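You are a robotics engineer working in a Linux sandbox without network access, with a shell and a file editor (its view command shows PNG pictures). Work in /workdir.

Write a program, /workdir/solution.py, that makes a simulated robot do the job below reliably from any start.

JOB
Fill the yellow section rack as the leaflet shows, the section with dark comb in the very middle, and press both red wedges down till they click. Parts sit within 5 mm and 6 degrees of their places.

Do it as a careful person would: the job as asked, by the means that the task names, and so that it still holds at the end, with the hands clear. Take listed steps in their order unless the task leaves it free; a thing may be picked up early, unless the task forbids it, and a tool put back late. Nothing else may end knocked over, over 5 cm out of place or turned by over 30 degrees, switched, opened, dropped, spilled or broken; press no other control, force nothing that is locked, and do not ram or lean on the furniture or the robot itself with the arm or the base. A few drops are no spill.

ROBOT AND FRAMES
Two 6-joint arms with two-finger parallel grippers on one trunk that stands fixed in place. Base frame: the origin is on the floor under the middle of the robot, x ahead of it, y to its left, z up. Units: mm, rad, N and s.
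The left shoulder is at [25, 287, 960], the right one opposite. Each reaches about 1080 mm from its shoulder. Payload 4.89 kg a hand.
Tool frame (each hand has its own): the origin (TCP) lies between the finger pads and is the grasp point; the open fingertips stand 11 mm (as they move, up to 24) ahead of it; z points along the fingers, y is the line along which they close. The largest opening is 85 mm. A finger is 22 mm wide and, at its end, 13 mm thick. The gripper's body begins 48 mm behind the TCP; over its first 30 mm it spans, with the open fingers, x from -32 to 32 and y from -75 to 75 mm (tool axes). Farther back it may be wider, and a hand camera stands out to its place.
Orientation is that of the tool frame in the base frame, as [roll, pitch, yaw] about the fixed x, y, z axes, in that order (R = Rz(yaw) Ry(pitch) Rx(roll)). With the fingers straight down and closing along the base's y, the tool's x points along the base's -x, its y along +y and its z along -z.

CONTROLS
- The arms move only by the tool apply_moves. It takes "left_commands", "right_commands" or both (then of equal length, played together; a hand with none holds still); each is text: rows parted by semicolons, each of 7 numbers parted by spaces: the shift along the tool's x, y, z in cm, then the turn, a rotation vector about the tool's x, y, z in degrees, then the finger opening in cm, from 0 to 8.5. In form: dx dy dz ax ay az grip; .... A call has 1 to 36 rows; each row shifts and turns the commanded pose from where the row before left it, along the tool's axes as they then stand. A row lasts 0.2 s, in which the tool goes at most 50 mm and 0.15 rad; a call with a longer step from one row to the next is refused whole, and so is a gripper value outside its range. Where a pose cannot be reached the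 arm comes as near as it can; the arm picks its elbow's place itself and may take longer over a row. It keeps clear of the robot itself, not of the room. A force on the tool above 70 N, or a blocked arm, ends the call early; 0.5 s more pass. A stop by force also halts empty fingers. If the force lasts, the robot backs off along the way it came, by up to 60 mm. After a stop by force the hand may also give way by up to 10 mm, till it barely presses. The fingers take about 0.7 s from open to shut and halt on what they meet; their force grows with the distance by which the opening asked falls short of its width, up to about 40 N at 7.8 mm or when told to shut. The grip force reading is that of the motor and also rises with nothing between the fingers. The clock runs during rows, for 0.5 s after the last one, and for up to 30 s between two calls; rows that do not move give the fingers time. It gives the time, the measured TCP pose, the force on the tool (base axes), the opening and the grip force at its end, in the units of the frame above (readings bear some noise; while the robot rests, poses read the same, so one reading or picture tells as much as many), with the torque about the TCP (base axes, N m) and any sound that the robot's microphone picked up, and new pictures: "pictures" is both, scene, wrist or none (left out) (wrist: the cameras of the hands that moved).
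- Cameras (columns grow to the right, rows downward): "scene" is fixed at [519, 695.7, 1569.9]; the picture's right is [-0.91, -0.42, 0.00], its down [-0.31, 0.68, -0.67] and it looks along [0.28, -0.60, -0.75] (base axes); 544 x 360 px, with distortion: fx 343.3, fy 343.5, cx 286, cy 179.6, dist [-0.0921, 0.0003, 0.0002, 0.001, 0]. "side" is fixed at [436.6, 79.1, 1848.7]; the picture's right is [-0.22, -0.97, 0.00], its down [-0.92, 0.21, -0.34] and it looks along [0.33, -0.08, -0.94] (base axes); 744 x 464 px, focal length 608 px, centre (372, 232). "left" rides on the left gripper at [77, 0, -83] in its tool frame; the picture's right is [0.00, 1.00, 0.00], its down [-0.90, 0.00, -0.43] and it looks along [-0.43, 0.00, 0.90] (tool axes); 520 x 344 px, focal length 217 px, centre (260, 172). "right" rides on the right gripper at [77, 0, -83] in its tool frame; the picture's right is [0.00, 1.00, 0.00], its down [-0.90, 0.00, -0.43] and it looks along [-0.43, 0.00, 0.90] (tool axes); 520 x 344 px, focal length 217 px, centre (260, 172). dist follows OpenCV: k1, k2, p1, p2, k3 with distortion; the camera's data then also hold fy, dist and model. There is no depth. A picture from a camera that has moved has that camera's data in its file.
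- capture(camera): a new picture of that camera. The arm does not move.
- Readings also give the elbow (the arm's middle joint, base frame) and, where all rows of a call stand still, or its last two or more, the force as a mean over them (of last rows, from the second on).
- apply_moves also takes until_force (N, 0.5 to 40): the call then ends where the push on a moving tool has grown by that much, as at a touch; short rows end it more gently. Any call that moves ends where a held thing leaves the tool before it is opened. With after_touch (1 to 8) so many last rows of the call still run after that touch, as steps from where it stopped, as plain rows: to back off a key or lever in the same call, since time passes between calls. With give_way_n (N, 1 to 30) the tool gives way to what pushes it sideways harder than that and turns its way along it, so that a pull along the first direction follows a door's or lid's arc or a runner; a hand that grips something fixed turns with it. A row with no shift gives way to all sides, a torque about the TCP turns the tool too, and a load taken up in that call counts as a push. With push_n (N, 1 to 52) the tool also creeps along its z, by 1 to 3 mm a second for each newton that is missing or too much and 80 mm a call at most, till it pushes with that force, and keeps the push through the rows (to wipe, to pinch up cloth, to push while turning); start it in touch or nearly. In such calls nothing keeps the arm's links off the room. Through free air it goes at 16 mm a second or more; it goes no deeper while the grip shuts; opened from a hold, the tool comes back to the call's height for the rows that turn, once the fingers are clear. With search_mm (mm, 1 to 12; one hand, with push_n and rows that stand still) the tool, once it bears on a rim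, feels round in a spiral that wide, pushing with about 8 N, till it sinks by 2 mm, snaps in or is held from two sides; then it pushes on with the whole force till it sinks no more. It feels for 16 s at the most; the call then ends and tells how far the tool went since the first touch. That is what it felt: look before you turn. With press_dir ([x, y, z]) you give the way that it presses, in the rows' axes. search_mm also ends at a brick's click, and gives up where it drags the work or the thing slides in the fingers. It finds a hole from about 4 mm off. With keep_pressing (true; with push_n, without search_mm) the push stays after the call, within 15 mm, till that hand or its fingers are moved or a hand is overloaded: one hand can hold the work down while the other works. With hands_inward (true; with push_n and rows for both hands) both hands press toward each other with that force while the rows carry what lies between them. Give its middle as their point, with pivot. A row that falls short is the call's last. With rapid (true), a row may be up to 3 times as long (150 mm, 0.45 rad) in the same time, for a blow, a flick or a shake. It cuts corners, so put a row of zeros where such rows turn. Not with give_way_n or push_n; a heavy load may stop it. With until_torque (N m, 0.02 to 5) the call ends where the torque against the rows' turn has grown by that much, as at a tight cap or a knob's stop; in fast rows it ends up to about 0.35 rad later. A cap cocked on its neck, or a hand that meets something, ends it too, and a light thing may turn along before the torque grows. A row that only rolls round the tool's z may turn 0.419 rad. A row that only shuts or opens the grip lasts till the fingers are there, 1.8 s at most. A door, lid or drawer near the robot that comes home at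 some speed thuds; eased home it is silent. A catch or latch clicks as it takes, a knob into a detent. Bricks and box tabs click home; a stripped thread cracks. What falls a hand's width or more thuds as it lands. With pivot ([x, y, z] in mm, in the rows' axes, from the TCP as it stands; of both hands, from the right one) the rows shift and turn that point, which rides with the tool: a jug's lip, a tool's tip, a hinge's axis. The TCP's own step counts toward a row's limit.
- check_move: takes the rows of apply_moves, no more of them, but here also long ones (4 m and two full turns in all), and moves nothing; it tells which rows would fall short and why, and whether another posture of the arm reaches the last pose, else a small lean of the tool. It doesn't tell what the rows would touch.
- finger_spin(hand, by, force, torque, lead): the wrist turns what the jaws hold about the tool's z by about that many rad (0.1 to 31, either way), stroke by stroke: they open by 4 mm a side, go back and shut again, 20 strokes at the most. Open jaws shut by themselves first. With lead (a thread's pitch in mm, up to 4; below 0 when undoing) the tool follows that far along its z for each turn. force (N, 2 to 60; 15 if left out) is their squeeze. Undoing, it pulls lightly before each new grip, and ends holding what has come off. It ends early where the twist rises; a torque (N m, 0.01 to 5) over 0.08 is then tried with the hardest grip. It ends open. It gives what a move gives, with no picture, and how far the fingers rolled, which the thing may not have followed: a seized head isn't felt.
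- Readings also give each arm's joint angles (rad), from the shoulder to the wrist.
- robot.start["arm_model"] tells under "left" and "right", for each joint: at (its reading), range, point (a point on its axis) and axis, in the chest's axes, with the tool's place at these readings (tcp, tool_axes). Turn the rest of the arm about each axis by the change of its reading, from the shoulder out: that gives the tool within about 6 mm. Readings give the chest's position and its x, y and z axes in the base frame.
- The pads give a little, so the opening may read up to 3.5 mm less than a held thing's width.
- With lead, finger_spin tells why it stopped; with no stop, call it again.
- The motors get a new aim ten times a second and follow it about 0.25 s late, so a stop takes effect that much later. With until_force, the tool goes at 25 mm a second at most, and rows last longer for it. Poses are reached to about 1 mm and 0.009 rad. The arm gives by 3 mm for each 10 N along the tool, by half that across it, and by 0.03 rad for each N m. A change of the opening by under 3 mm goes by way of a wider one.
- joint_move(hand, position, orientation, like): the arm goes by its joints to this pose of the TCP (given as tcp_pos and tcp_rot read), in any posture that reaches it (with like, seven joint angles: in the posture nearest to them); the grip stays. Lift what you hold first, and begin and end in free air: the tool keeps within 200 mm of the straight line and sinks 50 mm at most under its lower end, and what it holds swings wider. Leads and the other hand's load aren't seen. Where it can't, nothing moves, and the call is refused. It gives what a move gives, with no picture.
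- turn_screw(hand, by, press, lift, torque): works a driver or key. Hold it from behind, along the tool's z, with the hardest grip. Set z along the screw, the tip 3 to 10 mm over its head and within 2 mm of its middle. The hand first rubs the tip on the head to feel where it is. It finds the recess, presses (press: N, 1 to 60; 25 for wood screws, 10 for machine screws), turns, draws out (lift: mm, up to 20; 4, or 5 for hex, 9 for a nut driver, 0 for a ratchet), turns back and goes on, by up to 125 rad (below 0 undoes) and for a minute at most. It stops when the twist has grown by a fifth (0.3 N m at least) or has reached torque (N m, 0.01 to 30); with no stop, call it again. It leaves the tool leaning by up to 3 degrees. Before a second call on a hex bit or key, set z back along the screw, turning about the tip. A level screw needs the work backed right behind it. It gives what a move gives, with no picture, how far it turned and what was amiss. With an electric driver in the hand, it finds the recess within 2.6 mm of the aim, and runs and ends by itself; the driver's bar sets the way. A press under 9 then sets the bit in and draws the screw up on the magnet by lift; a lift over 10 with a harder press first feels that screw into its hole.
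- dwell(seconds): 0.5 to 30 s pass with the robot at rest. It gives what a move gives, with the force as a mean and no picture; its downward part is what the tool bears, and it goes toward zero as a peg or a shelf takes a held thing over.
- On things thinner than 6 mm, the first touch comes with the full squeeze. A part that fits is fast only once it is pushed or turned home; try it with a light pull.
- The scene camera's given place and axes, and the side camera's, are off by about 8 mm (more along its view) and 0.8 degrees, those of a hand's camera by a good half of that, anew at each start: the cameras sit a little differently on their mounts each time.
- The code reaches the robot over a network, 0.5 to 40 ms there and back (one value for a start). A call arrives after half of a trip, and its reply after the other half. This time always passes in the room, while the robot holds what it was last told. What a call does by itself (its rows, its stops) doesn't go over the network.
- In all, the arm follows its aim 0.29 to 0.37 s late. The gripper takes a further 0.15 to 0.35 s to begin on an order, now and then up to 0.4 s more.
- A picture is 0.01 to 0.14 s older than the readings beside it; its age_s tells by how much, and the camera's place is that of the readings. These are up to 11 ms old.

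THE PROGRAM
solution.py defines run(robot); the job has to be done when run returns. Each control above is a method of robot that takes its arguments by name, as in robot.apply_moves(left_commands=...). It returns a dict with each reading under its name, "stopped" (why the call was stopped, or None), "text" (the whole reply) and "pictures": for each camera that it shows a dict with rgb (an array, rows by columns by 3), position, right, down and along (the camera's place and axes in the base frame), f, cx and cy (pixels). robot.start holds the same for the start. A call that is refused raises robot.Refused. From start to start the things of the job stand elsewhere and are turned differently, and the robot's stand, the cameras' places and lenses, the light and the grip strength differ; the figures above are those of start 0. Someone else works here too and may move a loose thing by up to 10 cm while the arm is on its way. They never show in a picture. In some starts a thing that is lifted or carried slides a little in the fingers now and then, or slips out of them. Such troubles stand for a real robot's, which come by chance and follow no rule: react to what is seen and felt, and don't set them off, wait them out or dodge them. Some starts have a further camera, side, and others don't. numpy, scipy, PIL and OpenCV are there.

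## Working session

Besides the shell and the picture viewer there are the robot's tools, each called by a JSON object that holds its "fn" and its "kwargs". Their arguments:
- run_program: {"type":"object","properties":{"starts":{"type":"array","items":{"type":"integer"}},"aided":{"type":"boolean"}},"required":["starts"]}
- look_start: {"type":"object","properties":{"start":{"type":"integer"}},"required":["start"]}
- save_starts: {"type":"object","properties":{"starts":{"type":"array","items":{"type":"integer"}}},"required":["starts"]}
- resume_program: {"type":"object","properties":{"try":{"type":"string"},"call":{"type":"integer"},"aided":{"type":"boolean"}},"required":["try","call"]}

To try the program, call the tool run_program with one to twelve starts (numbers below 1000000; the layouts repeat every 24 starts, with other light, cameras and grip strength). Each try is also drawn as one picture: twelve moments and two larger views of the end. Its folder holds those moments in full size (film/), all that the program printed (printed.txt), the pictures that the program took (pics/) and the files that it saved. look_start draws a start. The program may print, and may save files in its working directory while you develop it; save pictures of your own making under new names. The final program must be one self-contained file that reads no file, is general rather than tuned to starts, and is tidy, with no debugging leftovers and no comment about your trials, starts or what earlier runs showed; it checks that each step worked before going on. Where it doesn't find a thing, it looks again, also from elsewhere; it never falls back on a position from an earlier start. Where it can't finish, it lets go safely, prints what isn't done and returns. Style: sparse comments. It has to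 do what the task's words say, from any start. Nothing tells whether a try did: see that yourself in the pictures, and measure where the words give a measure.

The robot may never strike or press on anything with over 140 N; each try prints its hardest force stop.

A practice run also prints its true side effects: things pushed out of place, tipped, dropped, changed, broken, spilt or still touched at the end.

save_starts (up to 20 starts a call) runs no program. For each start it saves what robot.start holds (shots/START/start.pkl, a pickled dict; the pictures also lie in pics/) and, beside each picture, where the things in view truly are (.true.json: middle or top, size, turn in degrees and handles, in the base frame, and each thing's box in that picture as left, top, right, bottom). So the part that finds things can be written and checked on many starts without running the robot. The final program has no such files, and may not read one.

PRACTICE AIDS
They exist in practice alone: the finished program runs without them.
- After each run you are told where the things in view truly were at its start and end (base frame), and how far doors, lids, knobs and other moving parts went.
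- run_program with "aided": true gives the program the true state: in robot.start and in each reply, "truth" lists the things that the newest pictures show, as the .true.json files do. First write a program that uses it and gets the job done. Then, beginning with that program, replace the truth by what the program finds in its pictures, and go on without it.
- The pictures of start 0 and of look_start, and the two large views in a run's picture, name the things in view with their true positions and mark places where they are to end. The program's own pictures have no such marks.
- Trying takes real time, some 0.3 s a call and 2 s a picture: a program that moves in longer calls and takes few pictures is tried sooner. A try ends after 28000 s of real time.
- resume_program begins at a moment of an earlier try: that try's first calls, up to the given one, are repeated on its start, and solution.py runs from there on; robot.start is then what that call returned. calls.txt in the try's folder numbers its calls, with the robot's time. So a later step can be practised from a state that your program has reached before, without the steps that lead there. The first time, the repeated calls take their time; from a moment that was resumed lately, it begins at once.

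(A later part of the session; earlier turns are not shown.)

View /workdir/v/a.png

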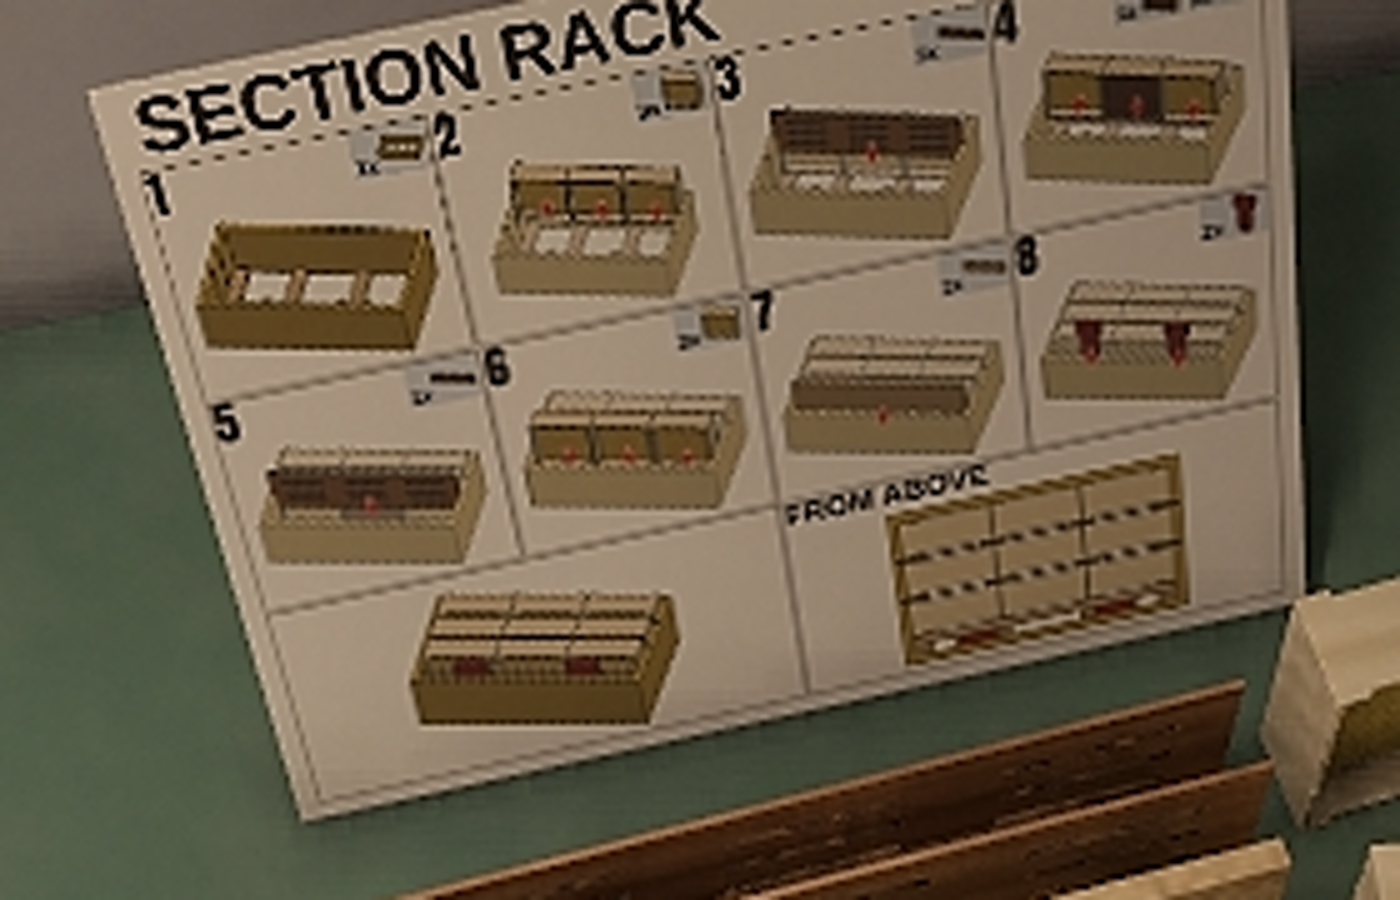

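View /workdir/v/b.png

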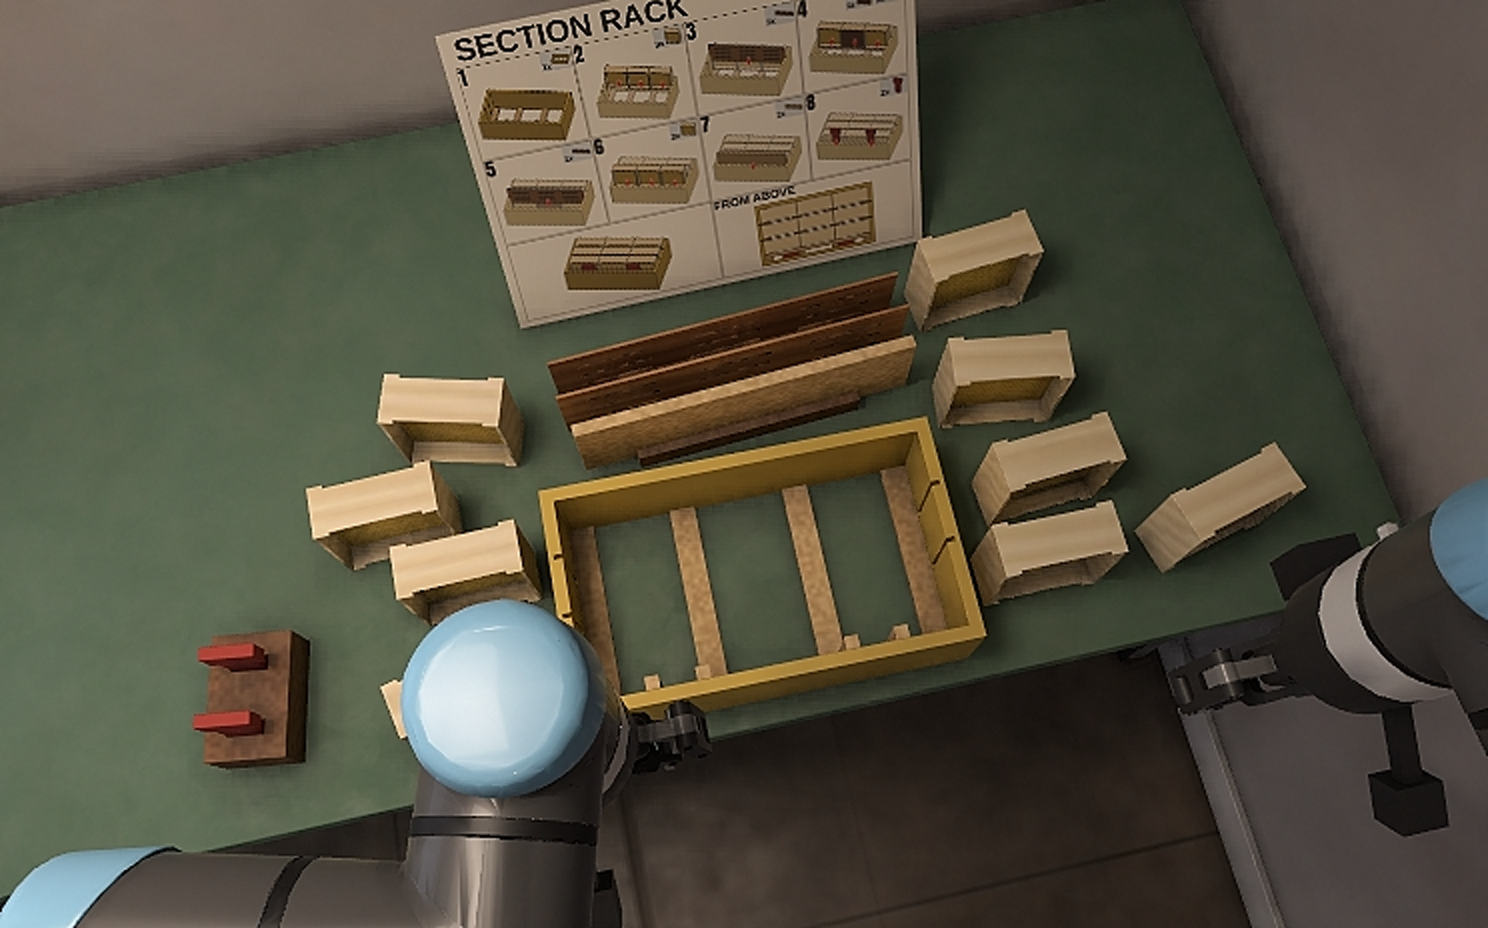

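```bash
cd /workdir; cat > ov.py <<'E'
import cv2,numpy as np,json,glob,os,pickle
R=[]
for s in range(40):
    fs=sorted(glob.glob(f'shots/{s}/pics/*.true.json'))
    best=[]
    for f in fs:
        t=json.load(open(f))['things']
        if len(t)>len(best): best=t
    d=pickle.load(open(f'shots/{s}/start.pkl','rb'))
    g=lambda n:[(t['centre'][0],t['centre'][1],t['yaw']) for t in best if t['name']==n]
    print(s,len(fs),len(best),'rack',g('section rack'),'bait',g('bait section'),'fol',g('follower board'),'w',g('wedge')[:1],d['left_tcp_pos'],d['right_tcp_pos'],d['chest position'], best[0]['foot_top_z'], set(t['name'] for t in best)-{'section rack','bait section','follower board','wedge','new section','slotted separator','wedge block'})
E
python3 ov.py
python3 -c "
import cv2,numpy as np
ims=[cv2.imread(f'shots/{s}/pics/000_scene.png') for s in range(12)]
ims=[cv2.resize(i,(544,360)) for i in ims]
cv2.imwrite('v/a.png',np.vstack([np.hstack(ims[i*3:i*3+3]) for i in range(4)]))
"
```

```text
0 4 15 rack [(709.0, 12.0, -91.0)] bait [(678.0, -407.0, -76.0)] fol [(873.0, -13.0, -87.0)] w [(673.0, 471.0, -98.0)] [538.7, 155.8, 1090.9] [499.4, -254.6, 1116.0] [-0.1, 0.1, 959.9] [740.0, 838.0] set()
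1 4 16 rack [(721.0, 40.0, -88.0)] bait [(799.0, -425.0, -67.0)] fol [(900.0, 40.0, -85.0)] w [(797.0, 471.0, -115.0)] [603.1, 275.3, 1047.9] [591.8, -345.3, 1123.5] [0.1, 0.1, 960.2] [740.0, 838.0] set()
2 4 16 rack [(708.0, 18.0, -91.0)] bait [(782.0, -415.0, -77.0)] fol [(875.0, 32.0, -94.0)] w [(638.0, 434.0, -95.0)] [539.4, 152.7, 1022.4] [704.9, -382.8, 1018.9] [-0.0, -0.0, 959.9] [740.0, 838.0] set()
3 4 16 rack [(721.0, 8.0, -89.0)] bait [(665.0, -388.0, -70.0)] fol [(887.0, 46.0, -101.0)] w [(688.0, 466.0, -118.0)] [511.7, 229.0, 1040.8] [650.7, -307.4, 1053.5] [0.1, 0.1, 959.9] [740.0, 838.0] set()
4 4 16 rack [(731.0, 14.0, -86.0)] bait [(727.0, -382.0, -53.0)] fol [(890.0, 34.0, -89.0)] w [(655.0, 441.0, -94.0)] [674.1, 219.7, 1031.3] [625.1, -301.9, 1022.1] [0.1, 0.2, 960.1] [740.0, 838.0] set()
5 4 15 rack [(713.0, 36.0, -88.0)] bait [(829.0, -419.0, -102.0)] fol [(881.0, 25.0, -101.0)] w [(749.0, 413.0, -65.0)] [516.6, 217.7, 1119.9] [529.0, -185.7, 1066.3] [0.1, 0.0, 959.8] [740.0, 838.0] set()
6 4 16 rack [(732.0, 8.0, -94.0)] bait [(716.0, -421.0, -106.0)] fol [(892.0, -8.0, -87.0)] w [(705.0, 438.0, -82.0)] [577.3, 179.0, 1039.4] [595.3, -289.7, 1045.2] [-0.0, 0.1, 960.0] [740.0, 838.0] set()
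7 4 16 rack [(725.0, 23.0, -92.0)] bait [(855.0, -393.0, -74.0)] fol [(889.0, -6.0, -84.0)] w [(752.0, 444.0, -53.0)] [650.0, 277.8, 1058.2] [510.7, -231.3, 1079.9] [-0.0, 0.0, 960.1] [740.0, 838.0] set()
8 4 15 rack [(722.0, 18.0, -87.0)] bait [(804.0, -381.0, -113.0)] fol [(903.0, 33.0, -77.0)] w [(703.0, 449.0, -88.0)] [536.9, 160.9, 1110.7] [522.7, -201.5, 1065.6] [0.1, 0.1, 960.0] [740.0, 838.0] set()
9 4 16 rack [(729.0, 6.0, -89.0)] bait [(780.0, -435.0, -53.0)] fol [(910.0, 18.0, -93.0)] w [(801.0, 441.0, -118.0)] [686.0, 324.2, 1069.7] [666.6, -324.9, 1054.9] [-0.0, -0.0, 960.0] [740.0, 838.0] set()
10 4 16 rack [(726.0, 34.0, -91.0)] bait [(760.0, -426.0, -122.0)] fol [(882.0, 28.0, -101.0)] w [(714.0, 475.0, -102.0)] [640.7, 328.0, 1122.4] [581.8, -247.6, 1023.5] [-0.0, -0.1, 960.0] [740.0, 838.0] set()
11 4 16 rack [(710.0, 3.0, -89.0)] bait [(745.0, -415.0, -63.0)] fol [(903.0, 27.0, -100.0)] w [(702.0, 456.0, -118.0)] [531.9, 177.6, 1050.1] [643.7, -306.1, 1022.9] [0.1, -0.0, 960.0] [740.0, 838.0] set()
12 4 16 rack [(711.0, 9.0, -91.0)] bait [(833.0, -417.0, -114.0)] fol [(860.0, 1.0, -82.0)] w [(713.0, 481.0, -120.0)] [644.8, 314.9, 1065.9] [655.5, -346.4, 1047.1] [-0.1, 0.2, 960.1] [740.0, 838.0] set()
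13 4 16 rack [(711.0, 36.0, -92.0)] bait [(849.0, -387.0, -79.0)] fol [(857.0, 12.0, -93.0)] w [(653.0, 407.0, -68.0)] [530.3, 181.9, 1042.4] [611.3, -337.7, 1101.5] [-0.0, 0.0, 959.9] [740.0, 838.0] set()
14 4 16 rack [(719.0, 12.0, -86.0)] bait [(735.0, -388.0, -107.0)] fol [(872.0, 11.0, -93.0)] w [(700.0, 436.0, -117.0)] [634.2, 267.9, 1048.3] [614.0, -228.7, 1021.4] [-0.1, -0.0, 959.9] [740.0, 838.0] set()
15 4 16 rack [(718.0, 29.0, -90.0)] bait [(774.0, -427.0, -71.0)] fol [(909.0, 21.0, -93.0)] w [(645.0, 438.0, -102.0)] [651.1, 255.9, 1095.2] [607.7, -307.5, 1081.6] [0.2, 0.1, 960.0] [740.0, 838.0] set()
16 4 16 rack [(711.0, 32.0, -89.0)] bait [(809.0, -425.0, -119.0)] fol [(875.0, 8.0, -84.0)] w [(811.0, 450.0, -126.0)] [681.7, 318.6, 1056.1] [501.7, -249.5, 1116.4] [-0.0, 0.0, 960.0] [740.0, 838.0] set()
17 4 16 rack [(728.0, 17.0, -94.0)] bait [(744.0, -422.0, -116.0)] fol [(904.0, 31.0, -96.0)] w [(658.0, 434.0, -109.0)] [520.8, 207.5, 1101.3] [509.6, -233.2, 1031.2] [-0.1, -0.1, 960.0] [740.0, 838.0] set()
18 4 16 rack [(725.0, 34.0, -94.0)] bait [(662.0, -420.0, -58.0)] fol [(907.0, 42.0, -87.0)] w [(660.0, 411.0, -69.0)] [524.4, 198.1, 1076.3] [518.4, -212.8, 1016.4] [-0.2, -0.0, 960.0] [740.0, 838.0] set()
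19 4 16 rack [(725.0, 12.0, -86.0)] bait [(745.0, -391.0, -113.0)] fol [(896.0, 33.0, -96.0)] w [(825.0, 419.0, -89.0)] [560.3, 268.8, 1039.1] [542.9, -310.0, 1038.7] [-0.0, -0.1, 960.2] [740.0, 838.0] set()
20 4 16 rack [(716.0, 29.0, -92.0)] bait [(768.0, -395.0, -118.0)] fol [(865.0, 38.0, -94.0)] w [(662.0, 437.0, -112.0)] [536.5, 162.2, 1017.8] [569.9, -201.1, 1118.4] [-0.1, 0.0, 959.9] [740.0, 838.0] set()
21 4 15 rack [(728.0, 27.0, -86.0)] bait [(748.0, -391.0, -72.0)] fol [(903.0, 16.0, -78.0)] w [(841.0, 430.0, -116.0)] [538.0, 157.8, 1069.4] [623.7, -220.1, 1015.1] [0.1, -0.0, 960.0] [740.0, 838.0] set()
22 4 16 rack [(734.0, 15.0, -89.0)] bait [(869.0, -413.0, -69.0)] fol [(911.0, 9.0, -97.0)] w [(664.0, 457.0, -118.0)] [560.2, 263.4, 1026.7] [542.1, -295.7, 1106.2] [-0.0, 0.1, 960.0] [740.0, 838.0] set()
23 4 16 rack [(726.0, 13.0, -89.0)] bait [(758.0, -388.0, -102.0)] fol [(882.0, 22.0, -98.0)] w [(826.0, 448.0, -82.0)] [628.3, 305.0, 1028.5] [678.5, -394.1, 1043.3] [0.0, 0.0, 959.9] [740.0, 838.0] set()
24 4 16 rack [(709.0, 12.0, -91.0)] bait [(678.0, -407.0, -76.0)] fol [(873.0, -13.0, -87.0)] w [(673.0, 471.0, -98.0)] [531.0, 179.4, 1022.5] [658.5, -342.3, 1037.4] [-0.2, 0.1, 959.9] [740.0, 838.0] set()
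25 4 15 rack [(721.0, 40.0, -88.0)] bait [(799.0, -425.0, -67.0)] fol [(900.0, 40.0, -85.0)] w [(797.0, 471.0, -115.0)] [576.0, 171.5, 1042.4] [535.0, -287.2, 1117.2] [-0.1, 0.2, 960.1] [740.0, 838.0] set()
26 4 16 rack [(708.0, 18.0, -91.0)] bait [(782.0, -415.0, -77.0)] fol [(875.0, 32.0, -94.0)] w [(638.0, 434.0, -95.0)] [531.1, 179.5, 1082.4] [607.3, -343.0, 1044.7] [0.0, 0.1, 959.8] [740.0, 838.0] set()
27 4 16 rack [(721.0, 8.0, -89.0)] bait [(665.0, -388.0, -70.0)] fol [(887.0, 46.0, -101.0)] w [(688.0, 466.0, -118.0)] [666.5, 254.8, 1022.9] [533.3, -259.1, 1120.4] [-0.0, 0.1, 960.0] [740.0, 838.0] set()
28 4 16 rack [(731.0, 14.0, -86.0)] bait [(727.0, -382.0, -53.0)] fol [(890.0, 34.0, -89.0)] w [(655.0, 441.0, -94.0)] [523.2, 200.7, 1090.8] [602.2, -215.8, 1039.5] [0.0, -0.1, 960.2] [740.0, 838.0] set()
29 4 16 rack [(713.0, 36.0, -88.0)] bait [(829.0, -419.0, -102.0)] fol [(881.0, 25.0, -101.0)] w [(749.0, 413.0, -65.0)] [572.1, 217.7, 1027.3] [523.3, -200.4, 1101.1] [0.0, 0.1, 960.0] [740.0, 838.0] set()
30 4 16 rack [(732.0, 8.0, -94.0)] bait [(716.0, -421.0, -106.0)] fol [(892.0, -8.0, -87.0)] w [(705.0, 438.0, -82.0)] [532.2, 176.0, 1067.5] [512.0, -227.8, 1063.2] [0.0, -0.1, 960.0] [740.0, 838.0] set()
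31 4 16 rack [(725.0, 23.0, -92.0)] bait [(855.0, -393.0, -74.0)] fol [(889.0, -6.0, -84.0)] w [(752.0, 444.0, -53.0)] [617.5, 196.0, 1060.1] [559.6, -202.4, 1113.0] [-0.0, -0.1, 960.1] [740.0, 838.0] set()
32 4 16 rack [(722.0, 18.0, -87.0)] bait [(804.0, -381.0, -113.0)] fol [(903.0, 33.0, -77.0)] w [(703.0, 449.0, -88.0)] [572.0, 260.0, 1033.0] [616.9, -218.2, 1021.0] [-0.1, 0.3, 959.9] [740.0, 838.0] set()
33 4 15 rack [(729.0, 6.0, -89.0)] bait [(780.0, -435.0, -53.0)] fol [(910.0, 18.0, -93.0)] w [(801.0, 441.0, -118.0)] [570.6, 161.4, 1040.3] [584.1, -354.6, 1070.3] [-0.2, 0.0, 960.1] [740.0, 838.0] set()
34 4 15 rack [(726.0, 34.0, -91.0)] bait [(760.0, -426.0, -122.0)] fol [(882.0, 28.0, -101.0)] w [(714.0, 475.0, -102.0)] [522.1, 203.9, 1110.9] [519.4, -210.8, 1041.6] [0.1, -0.1, 960.0] [740.0, 838.0] set()
35 4 16 rack [(710.0, 3.0, -89.0)] bait [(745.0, -415.0, -63.0)] fol [(903.0, 27.0, -100.0)] w [(702.0, 456.0, -118.0)] [657.4, 246.6, 1027.6] [480.5, -288.4, 1087.4] [0.1, 0.0, 959.9] [740.0, 838.0] set()
36 4 16 rack [(711.0, 9.0, -91.0)] bait [(833.0, -417.0, -114.0)] fol [(860.0, 1.0, -82.0)] w [(713.0, 481.0, -120.0)] [658.0, 198.3, 1051.8] [626.3, -243.0, 1019.7] [-0.0, -0.1, 960.1] [740.0, 838.0] set()
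37 4 16 rack [(711.0, 36.0, -92.0)] bait [(849.0, -387.0, -79.0)] fol [(857.0, 12.0, -93.0)] w [(653.0, 407.0, -68.0)] [667.6, 257.1, 1058.1] [503.9, -245.6, 1117.2] [-0.1, 0.1, 960.1] [740.0, 838.0] set()
38 4 16 rack [(719.0, 12.0, -86.0)] bait [(735.0, -388.0, -107.0)] fol [(872.0, 11.0, -93.0)] w [(700.0, 436.0, -117.0)] [684.1, 315.7, 1063.2] [499.9, -253.5, 1043.6] [-0.2, 0.1, 960.1] [740.0, 838.0] set()
39 4 16 rack [(718.0, 29.0, -90.0)] bait [(774.0, -427.0, -71.0)] fol [(909.0, 21.0, -93.0)] w [(645.0, 438.0, -102.0)] [529.7, 183.6, 1104.7] [657.2, -312.5, 1083.5] [0.1, -0.1, 960.0] [740.0, 838.0] set()
```

View /workdir/v/a.png

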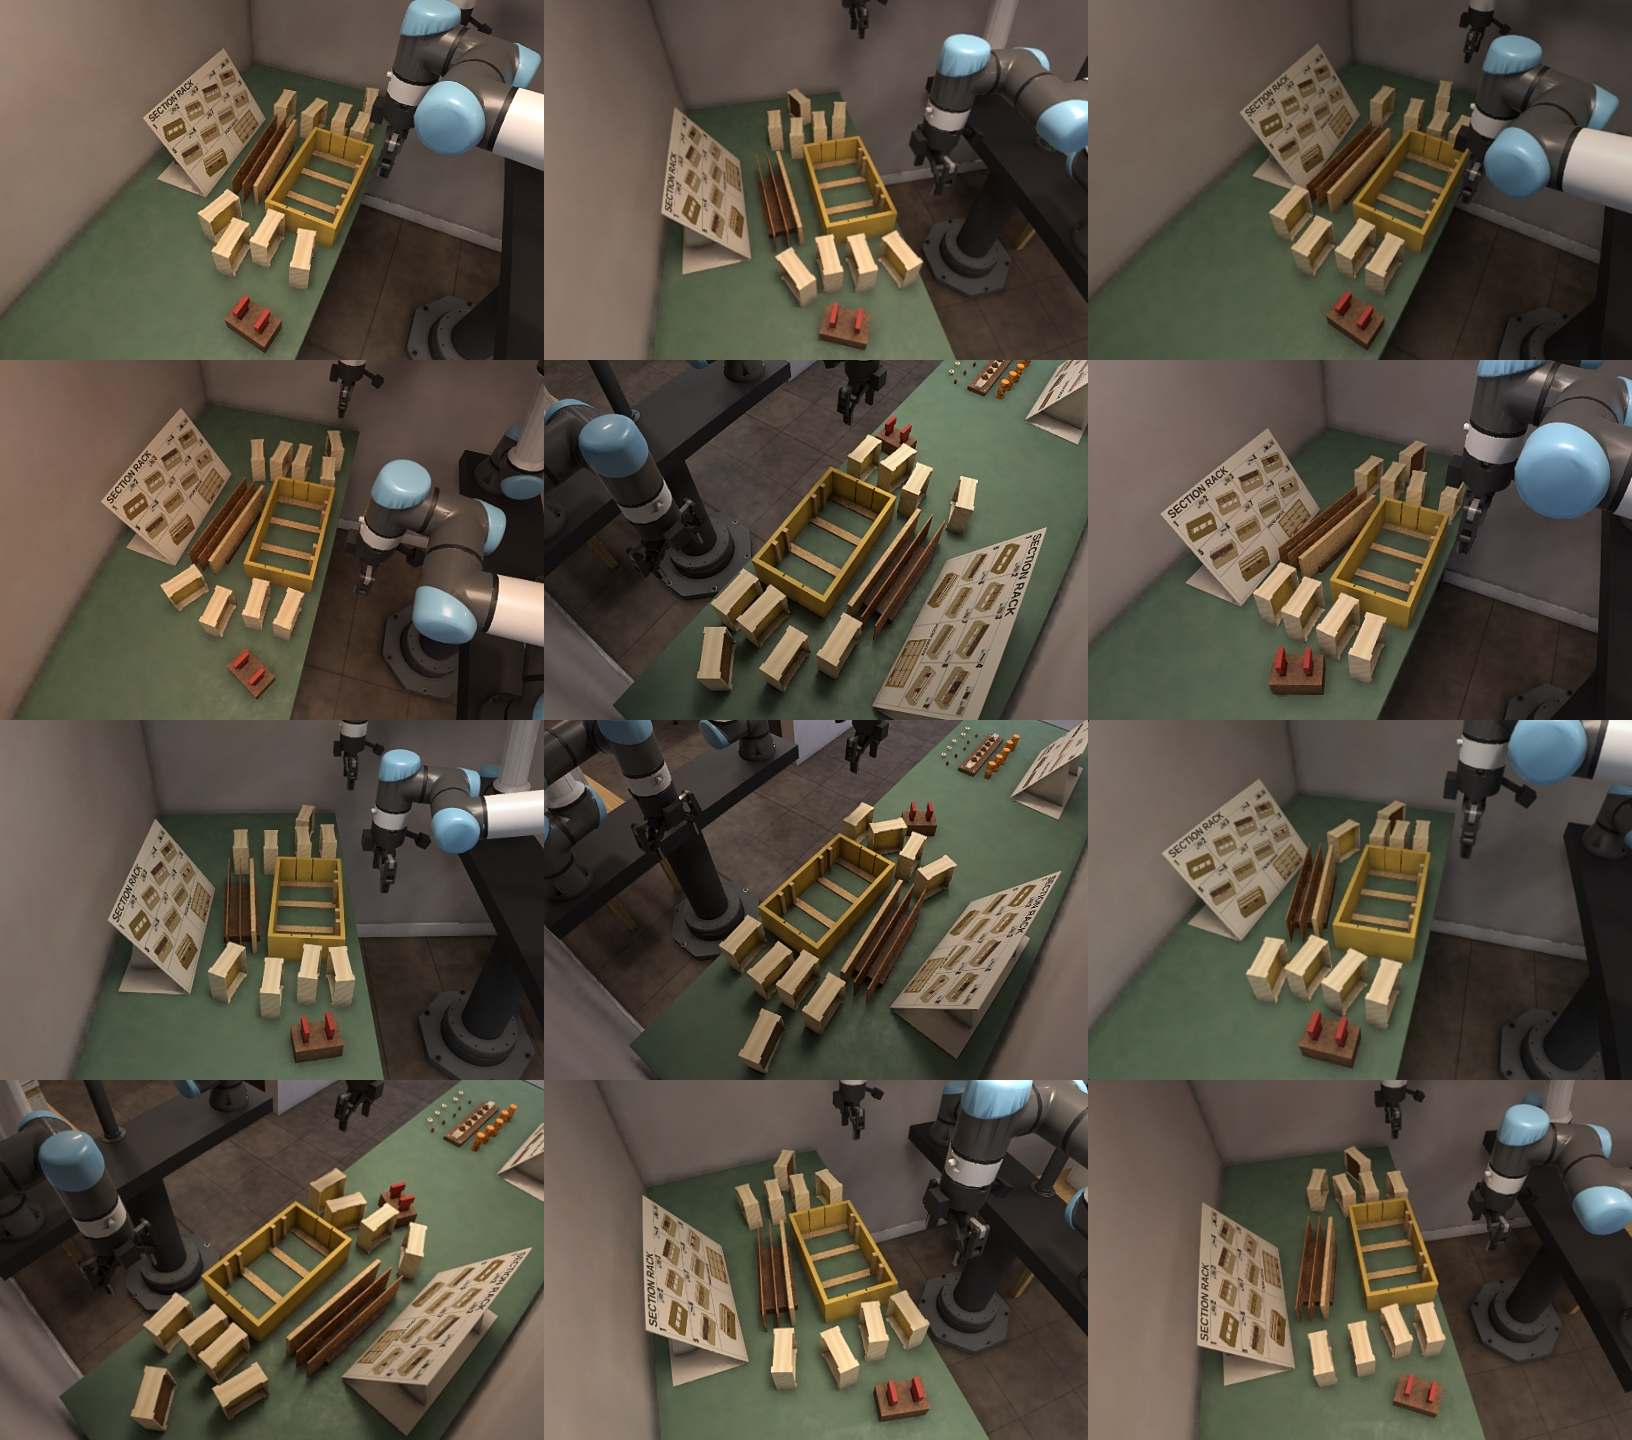

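{"fn": "look_start", "kwargs": {"start": 1}}

```text
clock: 0.0
left_tcp_pos: [603.1, 275.3, 1047.9]
left_tcp_rot: [3.141, 0.0, -3.142]
left_ft_force: [0.5, -1.0, 0.6]
left_moment: [0.0, 0.01, 0.02]
left_grip_width: 85.2
left_grasp_force: 0.1
left_joint angles: [0.019, 0.152, 0.0, 1.651, 1.803, 1.571, 0.019]
left_elbow: [124.9, 410.7, 1377.6]
right_tcp_pos: [591.8, -345.3, 1123.5]
right_tcp_rot: [3.141, 0.0, -3.142]
right_ft_force: [0.5, 0.0, -0.1]
right_moment: [0.0, -0.03, 0.01]
right_grip_width: 85.2
right_grasp_force: 0.1
right_joint angles: [-0.113, 0.068, 0.0, 1.552, 1.618, 1.571, -0.113]
right_elbow: [89.1, -413.7, 1385.2]
chest position: [0.1, 0.1, 960.2]
chest axes: [[1.0, 0.0, 0.0], [0.0, 1.0, 0.0], [0.0, 0.0, 1.0]]
pictures: runs/003_start1/pics/000_scene.png, runs/003_start1/pics/000_right.png, runs/003_start1/pics/000_left.png, runs/003_start1/pics/000_side.png
```

```bash
mkdir -p /workdir/dev; cd /workdir; cat > dev/base.py <<'E'
import numpy as np, cv2, pickle, time
from scipy.spatial.transform import Rotation as Rot
def rpy(r): return Rot.from_euler('xyz', r).as_matrix()
def rv(v): return Rot.from_rotvec(v).as_matrix()
def logm(R): return Rot.from_matrix(R).as_rotvec()
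def down(psi, pitch=0.0, roll=0.0):
    c, s = np.cos(np.radians(psi)), np.sin(np.radians(psi))
    R = np.array([[c, s, 0], [s, -c, 0], [0, 0, -1.0]])
    return R @ rv([0, np.radians(pitch), 0]) @ rv([np.radians(roll), 0, 0])
class Bot:
    def __init__(s, robot):
        s.r = robot; s.last = robot.start; s.log = []
        s.cmd = {h: s.pose(h) for h in ('left', 'right')}
        s.g = {h: min(85., s.last[h + '_grip_width']) for h in ('left', 'right')}
    def pose(s, h): return np.array(s.last[h + '_tcp_pos'], float), rpy(s.last[h + '_tcp_rot'])
    def rows(s, h, way, step=40., turn=0.13):
        p, R = s.cmd[h]; g = s.g[h]; out = []
        for w in way:
            p1 = np.array(w[0], float) if w[0] is not None else p
            R1 = w[1] if w[1] is not None else R
            if len(w) > 2 and w[2] is not None: g = w[2]
            d = logm(R.T @ R1)
            n = int(max(1, np.ceil(np.linalg.norm(p1 - p) / step), np.ceil(np.linalg.norm(d) / turn)))
            for i in range(n):
                Ri = R @ rv(d * i / n)
                out.append([*(Ri.T @ (p1 - p) / n / 10), *np.degrees(d / n), g / 10])
            p, R = p1, R1
        return out, (p, R), g
    def go(s, h, way, step=40., turn=0.13, **kw):
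        rows, end, g = s.rows(h, way, step, turn)
        for i in range(0, len(rows), 36):
            t = '; '.join(' '.join('%.4f' % v for v in r) for r in rows[i:i + 36])
            s.last = s.r.apply_moves(**{h + '_commands': t}, **kw)
            if s.last['stopped']: break
        s.cmd[h] = end; s.g[h] = g
        p, R = s.pose(h)
        print(h, 'go', np.round(end[0], 1), 'err', np.round(p - end[0], 2), np.round(np.degrees(logm(R @ end[1].T)), 2), 'F', s.last[h + '_ft_force'], 'M', s.last[h + '_moment'], 'w', s.last[h + '_grip_width'], s.last[h + '_grasp_force'], 't', s.last['clock'], s.last['stopped'] or '')
        if s.last['stopped']: s.cmd[h] = s.pose(h); print(s.last['text'])
        return s.last
    def snap(s, cam, tag=''):
        r = s.r.capture(camera=cam)
        d = dict(r['pictures'][cam]); d['tag'] = tag; d['cam'] = cam
        d['truth'] = r.get('truth')
        if cam in s.cmd: d['tcp'] = s.pose(cam); d['w'] = s.last[cam + '_grip_width']
        s.log.append(d); pickle.dump(s.log, open('log.pkl', 'wb'))
        return d
E
cat > dev/e1.py <<'E'
def run(robot):
    b = Bot(robot)
    print(robot.start['truth'])
    b.go('right', [([560, -420, 1100], down(180))])
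    L = 'left'
    for p, R in [([700, 200, 1050], down(180)), ([720, 10, 1050], down(180, 20)), ([720, 10, 900], down(180, 20)),
                 ([720, 110, 900], down(180, 20)), ([720, -80, 900], down(180, 20)),
                 ([720, 60, 900], down(90)), ([720, -60, 890], down(90)), ([720, 160, 900], down(90, 20)),
                 ([690, 20, 900], down(20, 0)), ([690, 100, 900], down(20, 0)),
                 ([720, 60, 930], down(140)),([720, 60, 900], down(270)), ([720, 120, 890], down(270)),
                 ([660, 281, 900], down(270)), ([660, 281, 900], down(180)), ([700, 465, 890], down(180)), ([700, 465, 890], down(90)),
                 ([700, 465, 900], down(45)),([700, 465, 900], down(135)),
                 ([850, 100, 900], down(90)), ([850, 200, 900], down(90)), ([850, 50, 920], down(180, -20)), ([930, 50, 980], down(180, -45)),
                 ]:
        b.go(L, [(p, R)])
        b.snap(L)
    print(b.last['text'])
    r = robot.capture(camera='left'); print(r.keys()); print(r['text'])
E
cat dev/base.py dev/e1.py > solution.py
python3 -c "
import sys; sys.path.insert(0,'dev')
from base import *
print(down(180,20)[:,2], down(90,20)[:,2])"
```

```text
[-3.42020143e-01  4.18853874e-17 -9.39692621e-01] [ 2.09426937e-17  3.42020143e-01 -9.39692621e-01]
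```

{"fn": "run_program", "kwargs": {"starts": [0], "aided": true}}

```text
start 0: the program ran to its end; ended at 55 s after 48 calls; force stops 0; side effects: none; picture: runs/004_start0/film.png
truly, at the start (base frame, mm): section rack middle [709.0, 12.0, 789.0], turned -91.0 degrees; new section middle [660.0, 281.0, 794.0], turned -77.0 degrees; new section middle [765.0, 263.0, 794.0], turned -89.0 degrees; new section middle [834.0, 327.0, 794.0], turned -88.0 degrees; new section middle [913.0, 256.0, 794.0], turned -105.0 degrees; bait section middle [678.0, -407.0, 794.0], turned -76.0 degrees; new section middle [671.0, -244.0, 794.0], turned -90.0 degrees; new section middle [747.0, -267.0, 794.0], turned -86.0 degrees; new section middle [843.0, -252.0, 794.0], turned -98.0 degrees; new section middle [959.0, -257.0, 794.0], turned -85.0 degrees; slotted separator middle [911.0, -11.0, 790.0], turned -87.0 degrees; slotted separator middle [946.0, -9.0, 790.0], turned -87.0 degrees; follower board middle [873.0, -13.0, 791.0], turned -87.0 degrees; wedge middle [673.0, 471.0, 794.0], turned -98.0 degrees; wedge middle [729.0, 463.0, 794.0], turned -98.0 degrees
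truly, at the end (base frame, mm): section rack middle [709.0, 12.0, 789.0], turned -91.0 degrees; new section middle [660.0, 281.0, 794.0], turned -77.0 degrees; new section middle [765.0, 263.0, 794.0], turned -89.0 degrees; new section middle [834.0, 327.0, 794.0], turned -88.0 degrees; new section middle [913.0, 256.0, 794.0], turned -105.0 degrees; bait section middle [678.0, -407.0, 794.0], turned -76.0 degrees; new section middle [671.0, -244.0, 794.0], turned -90.0 degrees; new section middle [747.0, -267.0, 794.0], turned -86.0 degrees; new section middle [843.0, -252.0, 794.0], turned -98.0 degrees; new section middle [959.0, -257.0, 794.0], turned -85.0 degrees; slotted separator middle [911.0, -11.0, 790.0], turned -87.0 degrees; slotted separator middle [946.0, -9.0, 790.0], turned -87.0 degrees; follower board middle [873.0, -13.0, 791.0], turned -87.0 degrees; wedge middle [673.0, 471.0, 794.0], turned -98.0 degrees; wedge middle [729.0, 463.0, 794.0], turned -98.0 degrees; board rest middle [909.0, -11.0, 753.0], turned -87.0 degrees
.7, -0.1] M [-0.05, 0.0, 0.01] w 85.4 0.1 t 20.9 
left go [720.  60. 930.] err [0.7 4.8 0. ] [ 0.05 -0.71 -0.08] F [0.3, -1.2, -0.7] M [-0.01, 0.01, -0.02] w 85.4 0.1 t 25.1 
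left go [720.  60. 900.] err [ 0.8  4.7 -1.2] [-0.   -0.78 -0.01] F [-0.7, -0.4, 0.3] M [-0.02, -0.01, -0.02] w 85.4 0.1 t 29.4 
left go [720. 120. 890.] err [ 1.   4.3 -0.6] [-0.11 -0.78 -0.01] F [0.5, -0.2, 0.8] M [0.02, -0.01, -0.02] w 85.4 0.0 t 30.5 
left go [660. 281. 900.] err [ 1.4  4.4 -1.6] [-0.11 -0.89 -0.01] F [0.4, 0.1, 1.7] M [0.01, 0.01, 0.03] w 85.4 0.1 t 32.3 
left go [660. 281. 900.] err [ 1.3  4.8 -1.1] [-0.21 -0.57 -0.09] F [-0.5, 0.2, 0.8] M [0.01, 0.0, 0.0] w 85.4 0.0 t 35.6 
left go [700. 465. 890.] err [ 2.1  5.7 -1. ] [-0.32 -0.52 -0.09] F [0.6, -1.0, 0.4] M [-0.02, 0.02, 0.0] w 85.4 0.0 t 37.4 
left go [700. 465. 890.] err [ 1.1  4.7 -1.9] [-0.17 -0.61  0.01] F [-0.4, -1.0, 0.0] M [0.01, 0.04, -0.01] w 85.4 0.0 t 40.8 
left go [700. 465. 900.] err [ 0.7  4.6 -0.7] [-0.23 -0.79  0.09] F [-0.2, 0.7, 0.3] M [0.02, 0.0, -0.01] w 85.4 0.0 t 42.9 
left go [700. 465. 900.] err [ 0.4  5.2 -1.4] [-0.1  -0.63 -0.01] F [-0.6, 0.0, -0.2] M [0.01, -0.01, 0.01] w 85.4 0.0 t 46.3 
left go [850. 100. 900.] err [-0.8  4.8  4. ] [ 0.   -0.44  0.01] F [0.1, -0.5, 0.0] M [0.02, -0.01, 0.0] w 85.4 0.0 t 49.0 
left go [850. 200. 900.] err [-1.8  5.   2.1] [-0.17 -0.49  0.01] F [0.7, 0.3, 0.4] M [-0.01, -0.02, 0.0] w 85.4 0.1 t 50.4 
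left go [850.  50. 920.] err [0.2 5.2 1.2] [-0.08 -0.91  0.06] F [-0.5, -0.4, 0.7] M [0.02, 0.0, 0.01] w 85.4 0.1 t 53.7 
left go [930.  50. 980.] err [-0.3  3.2  1.8] [-0.14 -0.49  0.23] F [-1.2, 0.4, 0.1] M [0.03, -0.02, 0.02] w 85.4 0.0 t 55.3 
clock: 55.3
left_tcp_pos: [929.7, 53.2, 981.8]
left_tcp_rot: [-3.138, 0.794, -3.135]
left_ft_force: [-1.2, 0.4, 0.1]
left_moment: [0.03, -0.02, 0.02]
left_grip_width: 85.4
left_grasp_force: 0.0
left_joint angles: [0.314, 0.916, 0.0, 1.012, 2.697, 1.794, 0.229]
left_elbow: [381.8, 311.0, 1218.7]
right_tcp_pos: [559.4, -422.3, 1099.5]
right_tcp_rot: [3.141, 0.0, 3.141]
right_ft_force: [-0.6, 0.2, -0.2]
right_moment: [-0.01, 0.0, 0.01]
right_grip_width: 85.5
right_grasp_force: 0.0
right_joint angles: [-0.276, -0.021, 0.0, 1.702, 1.682, 1.571, -0.276]
right_elbow: [56.4, -412.7, 1385.2]
left joints allow a turn about the tool's z of: [3.142, -2.793]
chest position: [-0.1, 0.1, 959.9]
chest axes: [[1.0, 0.0, 0.0], [0.0, 1.0, 0.0], [0.0, 0.0, 1.0]]
dict_keys(['stopped', 'text', 'taken', 'truth', 'pictures'])
taken
```

```bash
cd /workdir; ls runs/004_start0 runs/004_start0/pics | head -60; grep " go " runs/004_start0/printed.txt | head -14; head -5 runs/004_start0/calls.txt; cat > dev/mont.py <<'E'
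import sys,cv2,glob,numpy as np
def mont(fs,out,cols=2,z=1.5):
    ims=[]
    for f in fs:
        a=cv2.imread(f); a=cv2.resize(a,(int(520*z),int(344*z)),interpolation=cv2.INTER_CUBIC if z>1 else cv2.INTER_AREA)
        cv2.putText(a,f.split('/')[-1],(4,14),0,0.5,(0,255,255),1); ims.append(a)
    while len(ims)%cols: ims.append(ims[0]*0)
    cv2.imwrite(out,np.vstack([np.hstack(ims[i:i+cols]) for i in range(0,len(ims),cols)]))
if __name__=='__main__':
    d=sys.argv[1]; fs=sorted(glob.glob(d+'/pics/*.png')); 
    idx=eval('list('+sys.argv[2]+')'); 
    mont([fs[i] for i in idx if i<len(fs)],sys.argv[3],int(sys.argv[4]) if len(sys.argv)>4 else 2,float(sys.argv[5]) if len(sys.argv)>5 else 1.5)
E
python3 dev/mont.py runs/004_start0 "range(4,10)" v/a.png; python3 dev/mont.py runs/004_start0 "range(10,16)" v/b.png;  python3 dev/mont.py runs/004_start0 "range(16,22)" v/c.png; python3 dev/mont.py runs/004_start0 "range(22,28)" v/d.png
```

```text
runs/004_start0:
calls.txt
film
film.png
log.pkl
pics
printed.txt
solution.py

runs/004_start0/pics:
000_left.json
000_left.png
000_right.json
000_right.png
000_scene.json
000_scene.png
000_side.json
000_side.png
003_left.json
003_left.png
006_left.json
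006_left.png
008_left.json
008_left.png
010_left.json
010_left.png
012_left.json
012_left.png
015_left.json
015_left.png
017_left.json
017_left.png
019_left.json
019_left.png
022_left.json
022_left.png
024_left.json
024_left.png
027_left.json
027_left.png
029_left.json
029_left.png
032_left.json
032_left.png
034_left.json
034_left.png
037_left.json
037_left.png
039_left.json
039_left.png
042_left.json
042_left.png
044_left.json
044_left.png
047_left.json
047_left.png
049_left.json
049_left.png
051_left.json
051_left.png
right go [ 560. -420. 1100.] err [-0.7 -2.5 -0.4] [ 0.21 -0.   -0.02] F [0.5, 0.3, -0.3] M [0.0, 0.01, 0.03] w 85.5 0.0 t 1.8 
left go [ 700.  200. 1050.] err [ 0.3  0.  -1.8] [ 0.03  0.11 -0.03] F [1.5, -0.3, -0.1] M [-0.01, 0.01, -0.02] w 85.4 0.0 t 3.5 
left go [ 720.   10. 1050.] err [ 1.2  4.  -1.5] [-0.3  -0.69  0.02] F [0.2, -0.6, -0.2] M [0.0, -0.02, 0.0] w 85.4 0.0 t 5.5 
left go [720.  10. 900.] err [ 0.7  2.7 -1. ] [-0.19 -0.4   0.1 ] F [-0.3, 0.4, 0.7] M [0.01, 0.02, 0.04] w 85.4 0.0 t 7.1 
left go [720. 110. 900.] err [ 0.8  3.5 -0.9] [-0.36 -0.63  0.04] F [0.3, 0.7, -0.1] M [0.03, 0.01, 0.02] w 85.4 0.0 t 8.4 
left go [720. -80. 900.] err [1.7 1.9 0.4] [-0.09 -0.69 -0.  ] F [0.4, 0.1, -0.5] M [0.01, -0.01, 0.0] w 85.4 0.1 t 10.2 
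left go [720.  60. 900.] err [ 0.3  4.5 -0.4] [-0.23 -0.61  0.13] F [0.0, -0.9, 0.0] M [0.01, -0.03, 0.0] w 85.4 0.2 t 13.5 
left go [720. -60. 890.] err [0.2 5.5 0. ] [ 0.   -0.49  0.07] F [-0.6, -1.1, -0.7] M [0.02, -0.03, 0.0] w 85.4 0.2 t 15.1 
left go [720. 160. 900.] err [ 0.3  4.5 -1.4] [-0.4  -0.68 -0.23] F [1.3, 0.3, -0.3] M [-0.03, 0.0, 0.0] w 85.4 0.1 t 17.0 
left go [690.  20. 900.] err [ 0.4  4.3 -1.9] [-0.34 -0.85 -0.12] F [1.1, 0.3, -0.7] M [0.0, -0.02, 0.02] w 85.4 0.1 t 19.8 
left go [690. 100. 900.] err [-0.2  4.2 -2.6] [-0.27 -0.71 -0.12] F [0.5, 0.7, -0.1] M [-0.05, 0.0, 0.01] w 85.4 0.1 t 20.9 
left go [720.  60. 930.] err [0.7 4.8 0. ] [ 0.05 -0.71 -0.08] F [0.3, -1.2, -0.7] M [-0.01, 0.01, -0.02] w 85.4 0.1 t 25.1 
left go [720.  60. 900.] err [ 0.8  4.7 -1.2] [-0.   -0.78 -0.01] F [-0.7, -0.4, 0.3] M [-0.02, -0.01, -0.02] w 85.4 0.1 t 29.4 
left go [720. 120. 890.] err [ 1.   4.3 -0.6] [-0.11 -0.78 -0.01] F [0.5, -0.2, 0.8] M [0.02, -0.01, -0.02] w 85.4 0.0 t 30.5 
1 1.8 s apply_moves
2 3.5 s apply_moves
3 3.5 s capture
4 5.5 s apply_moves
5 5.6 s capture
```

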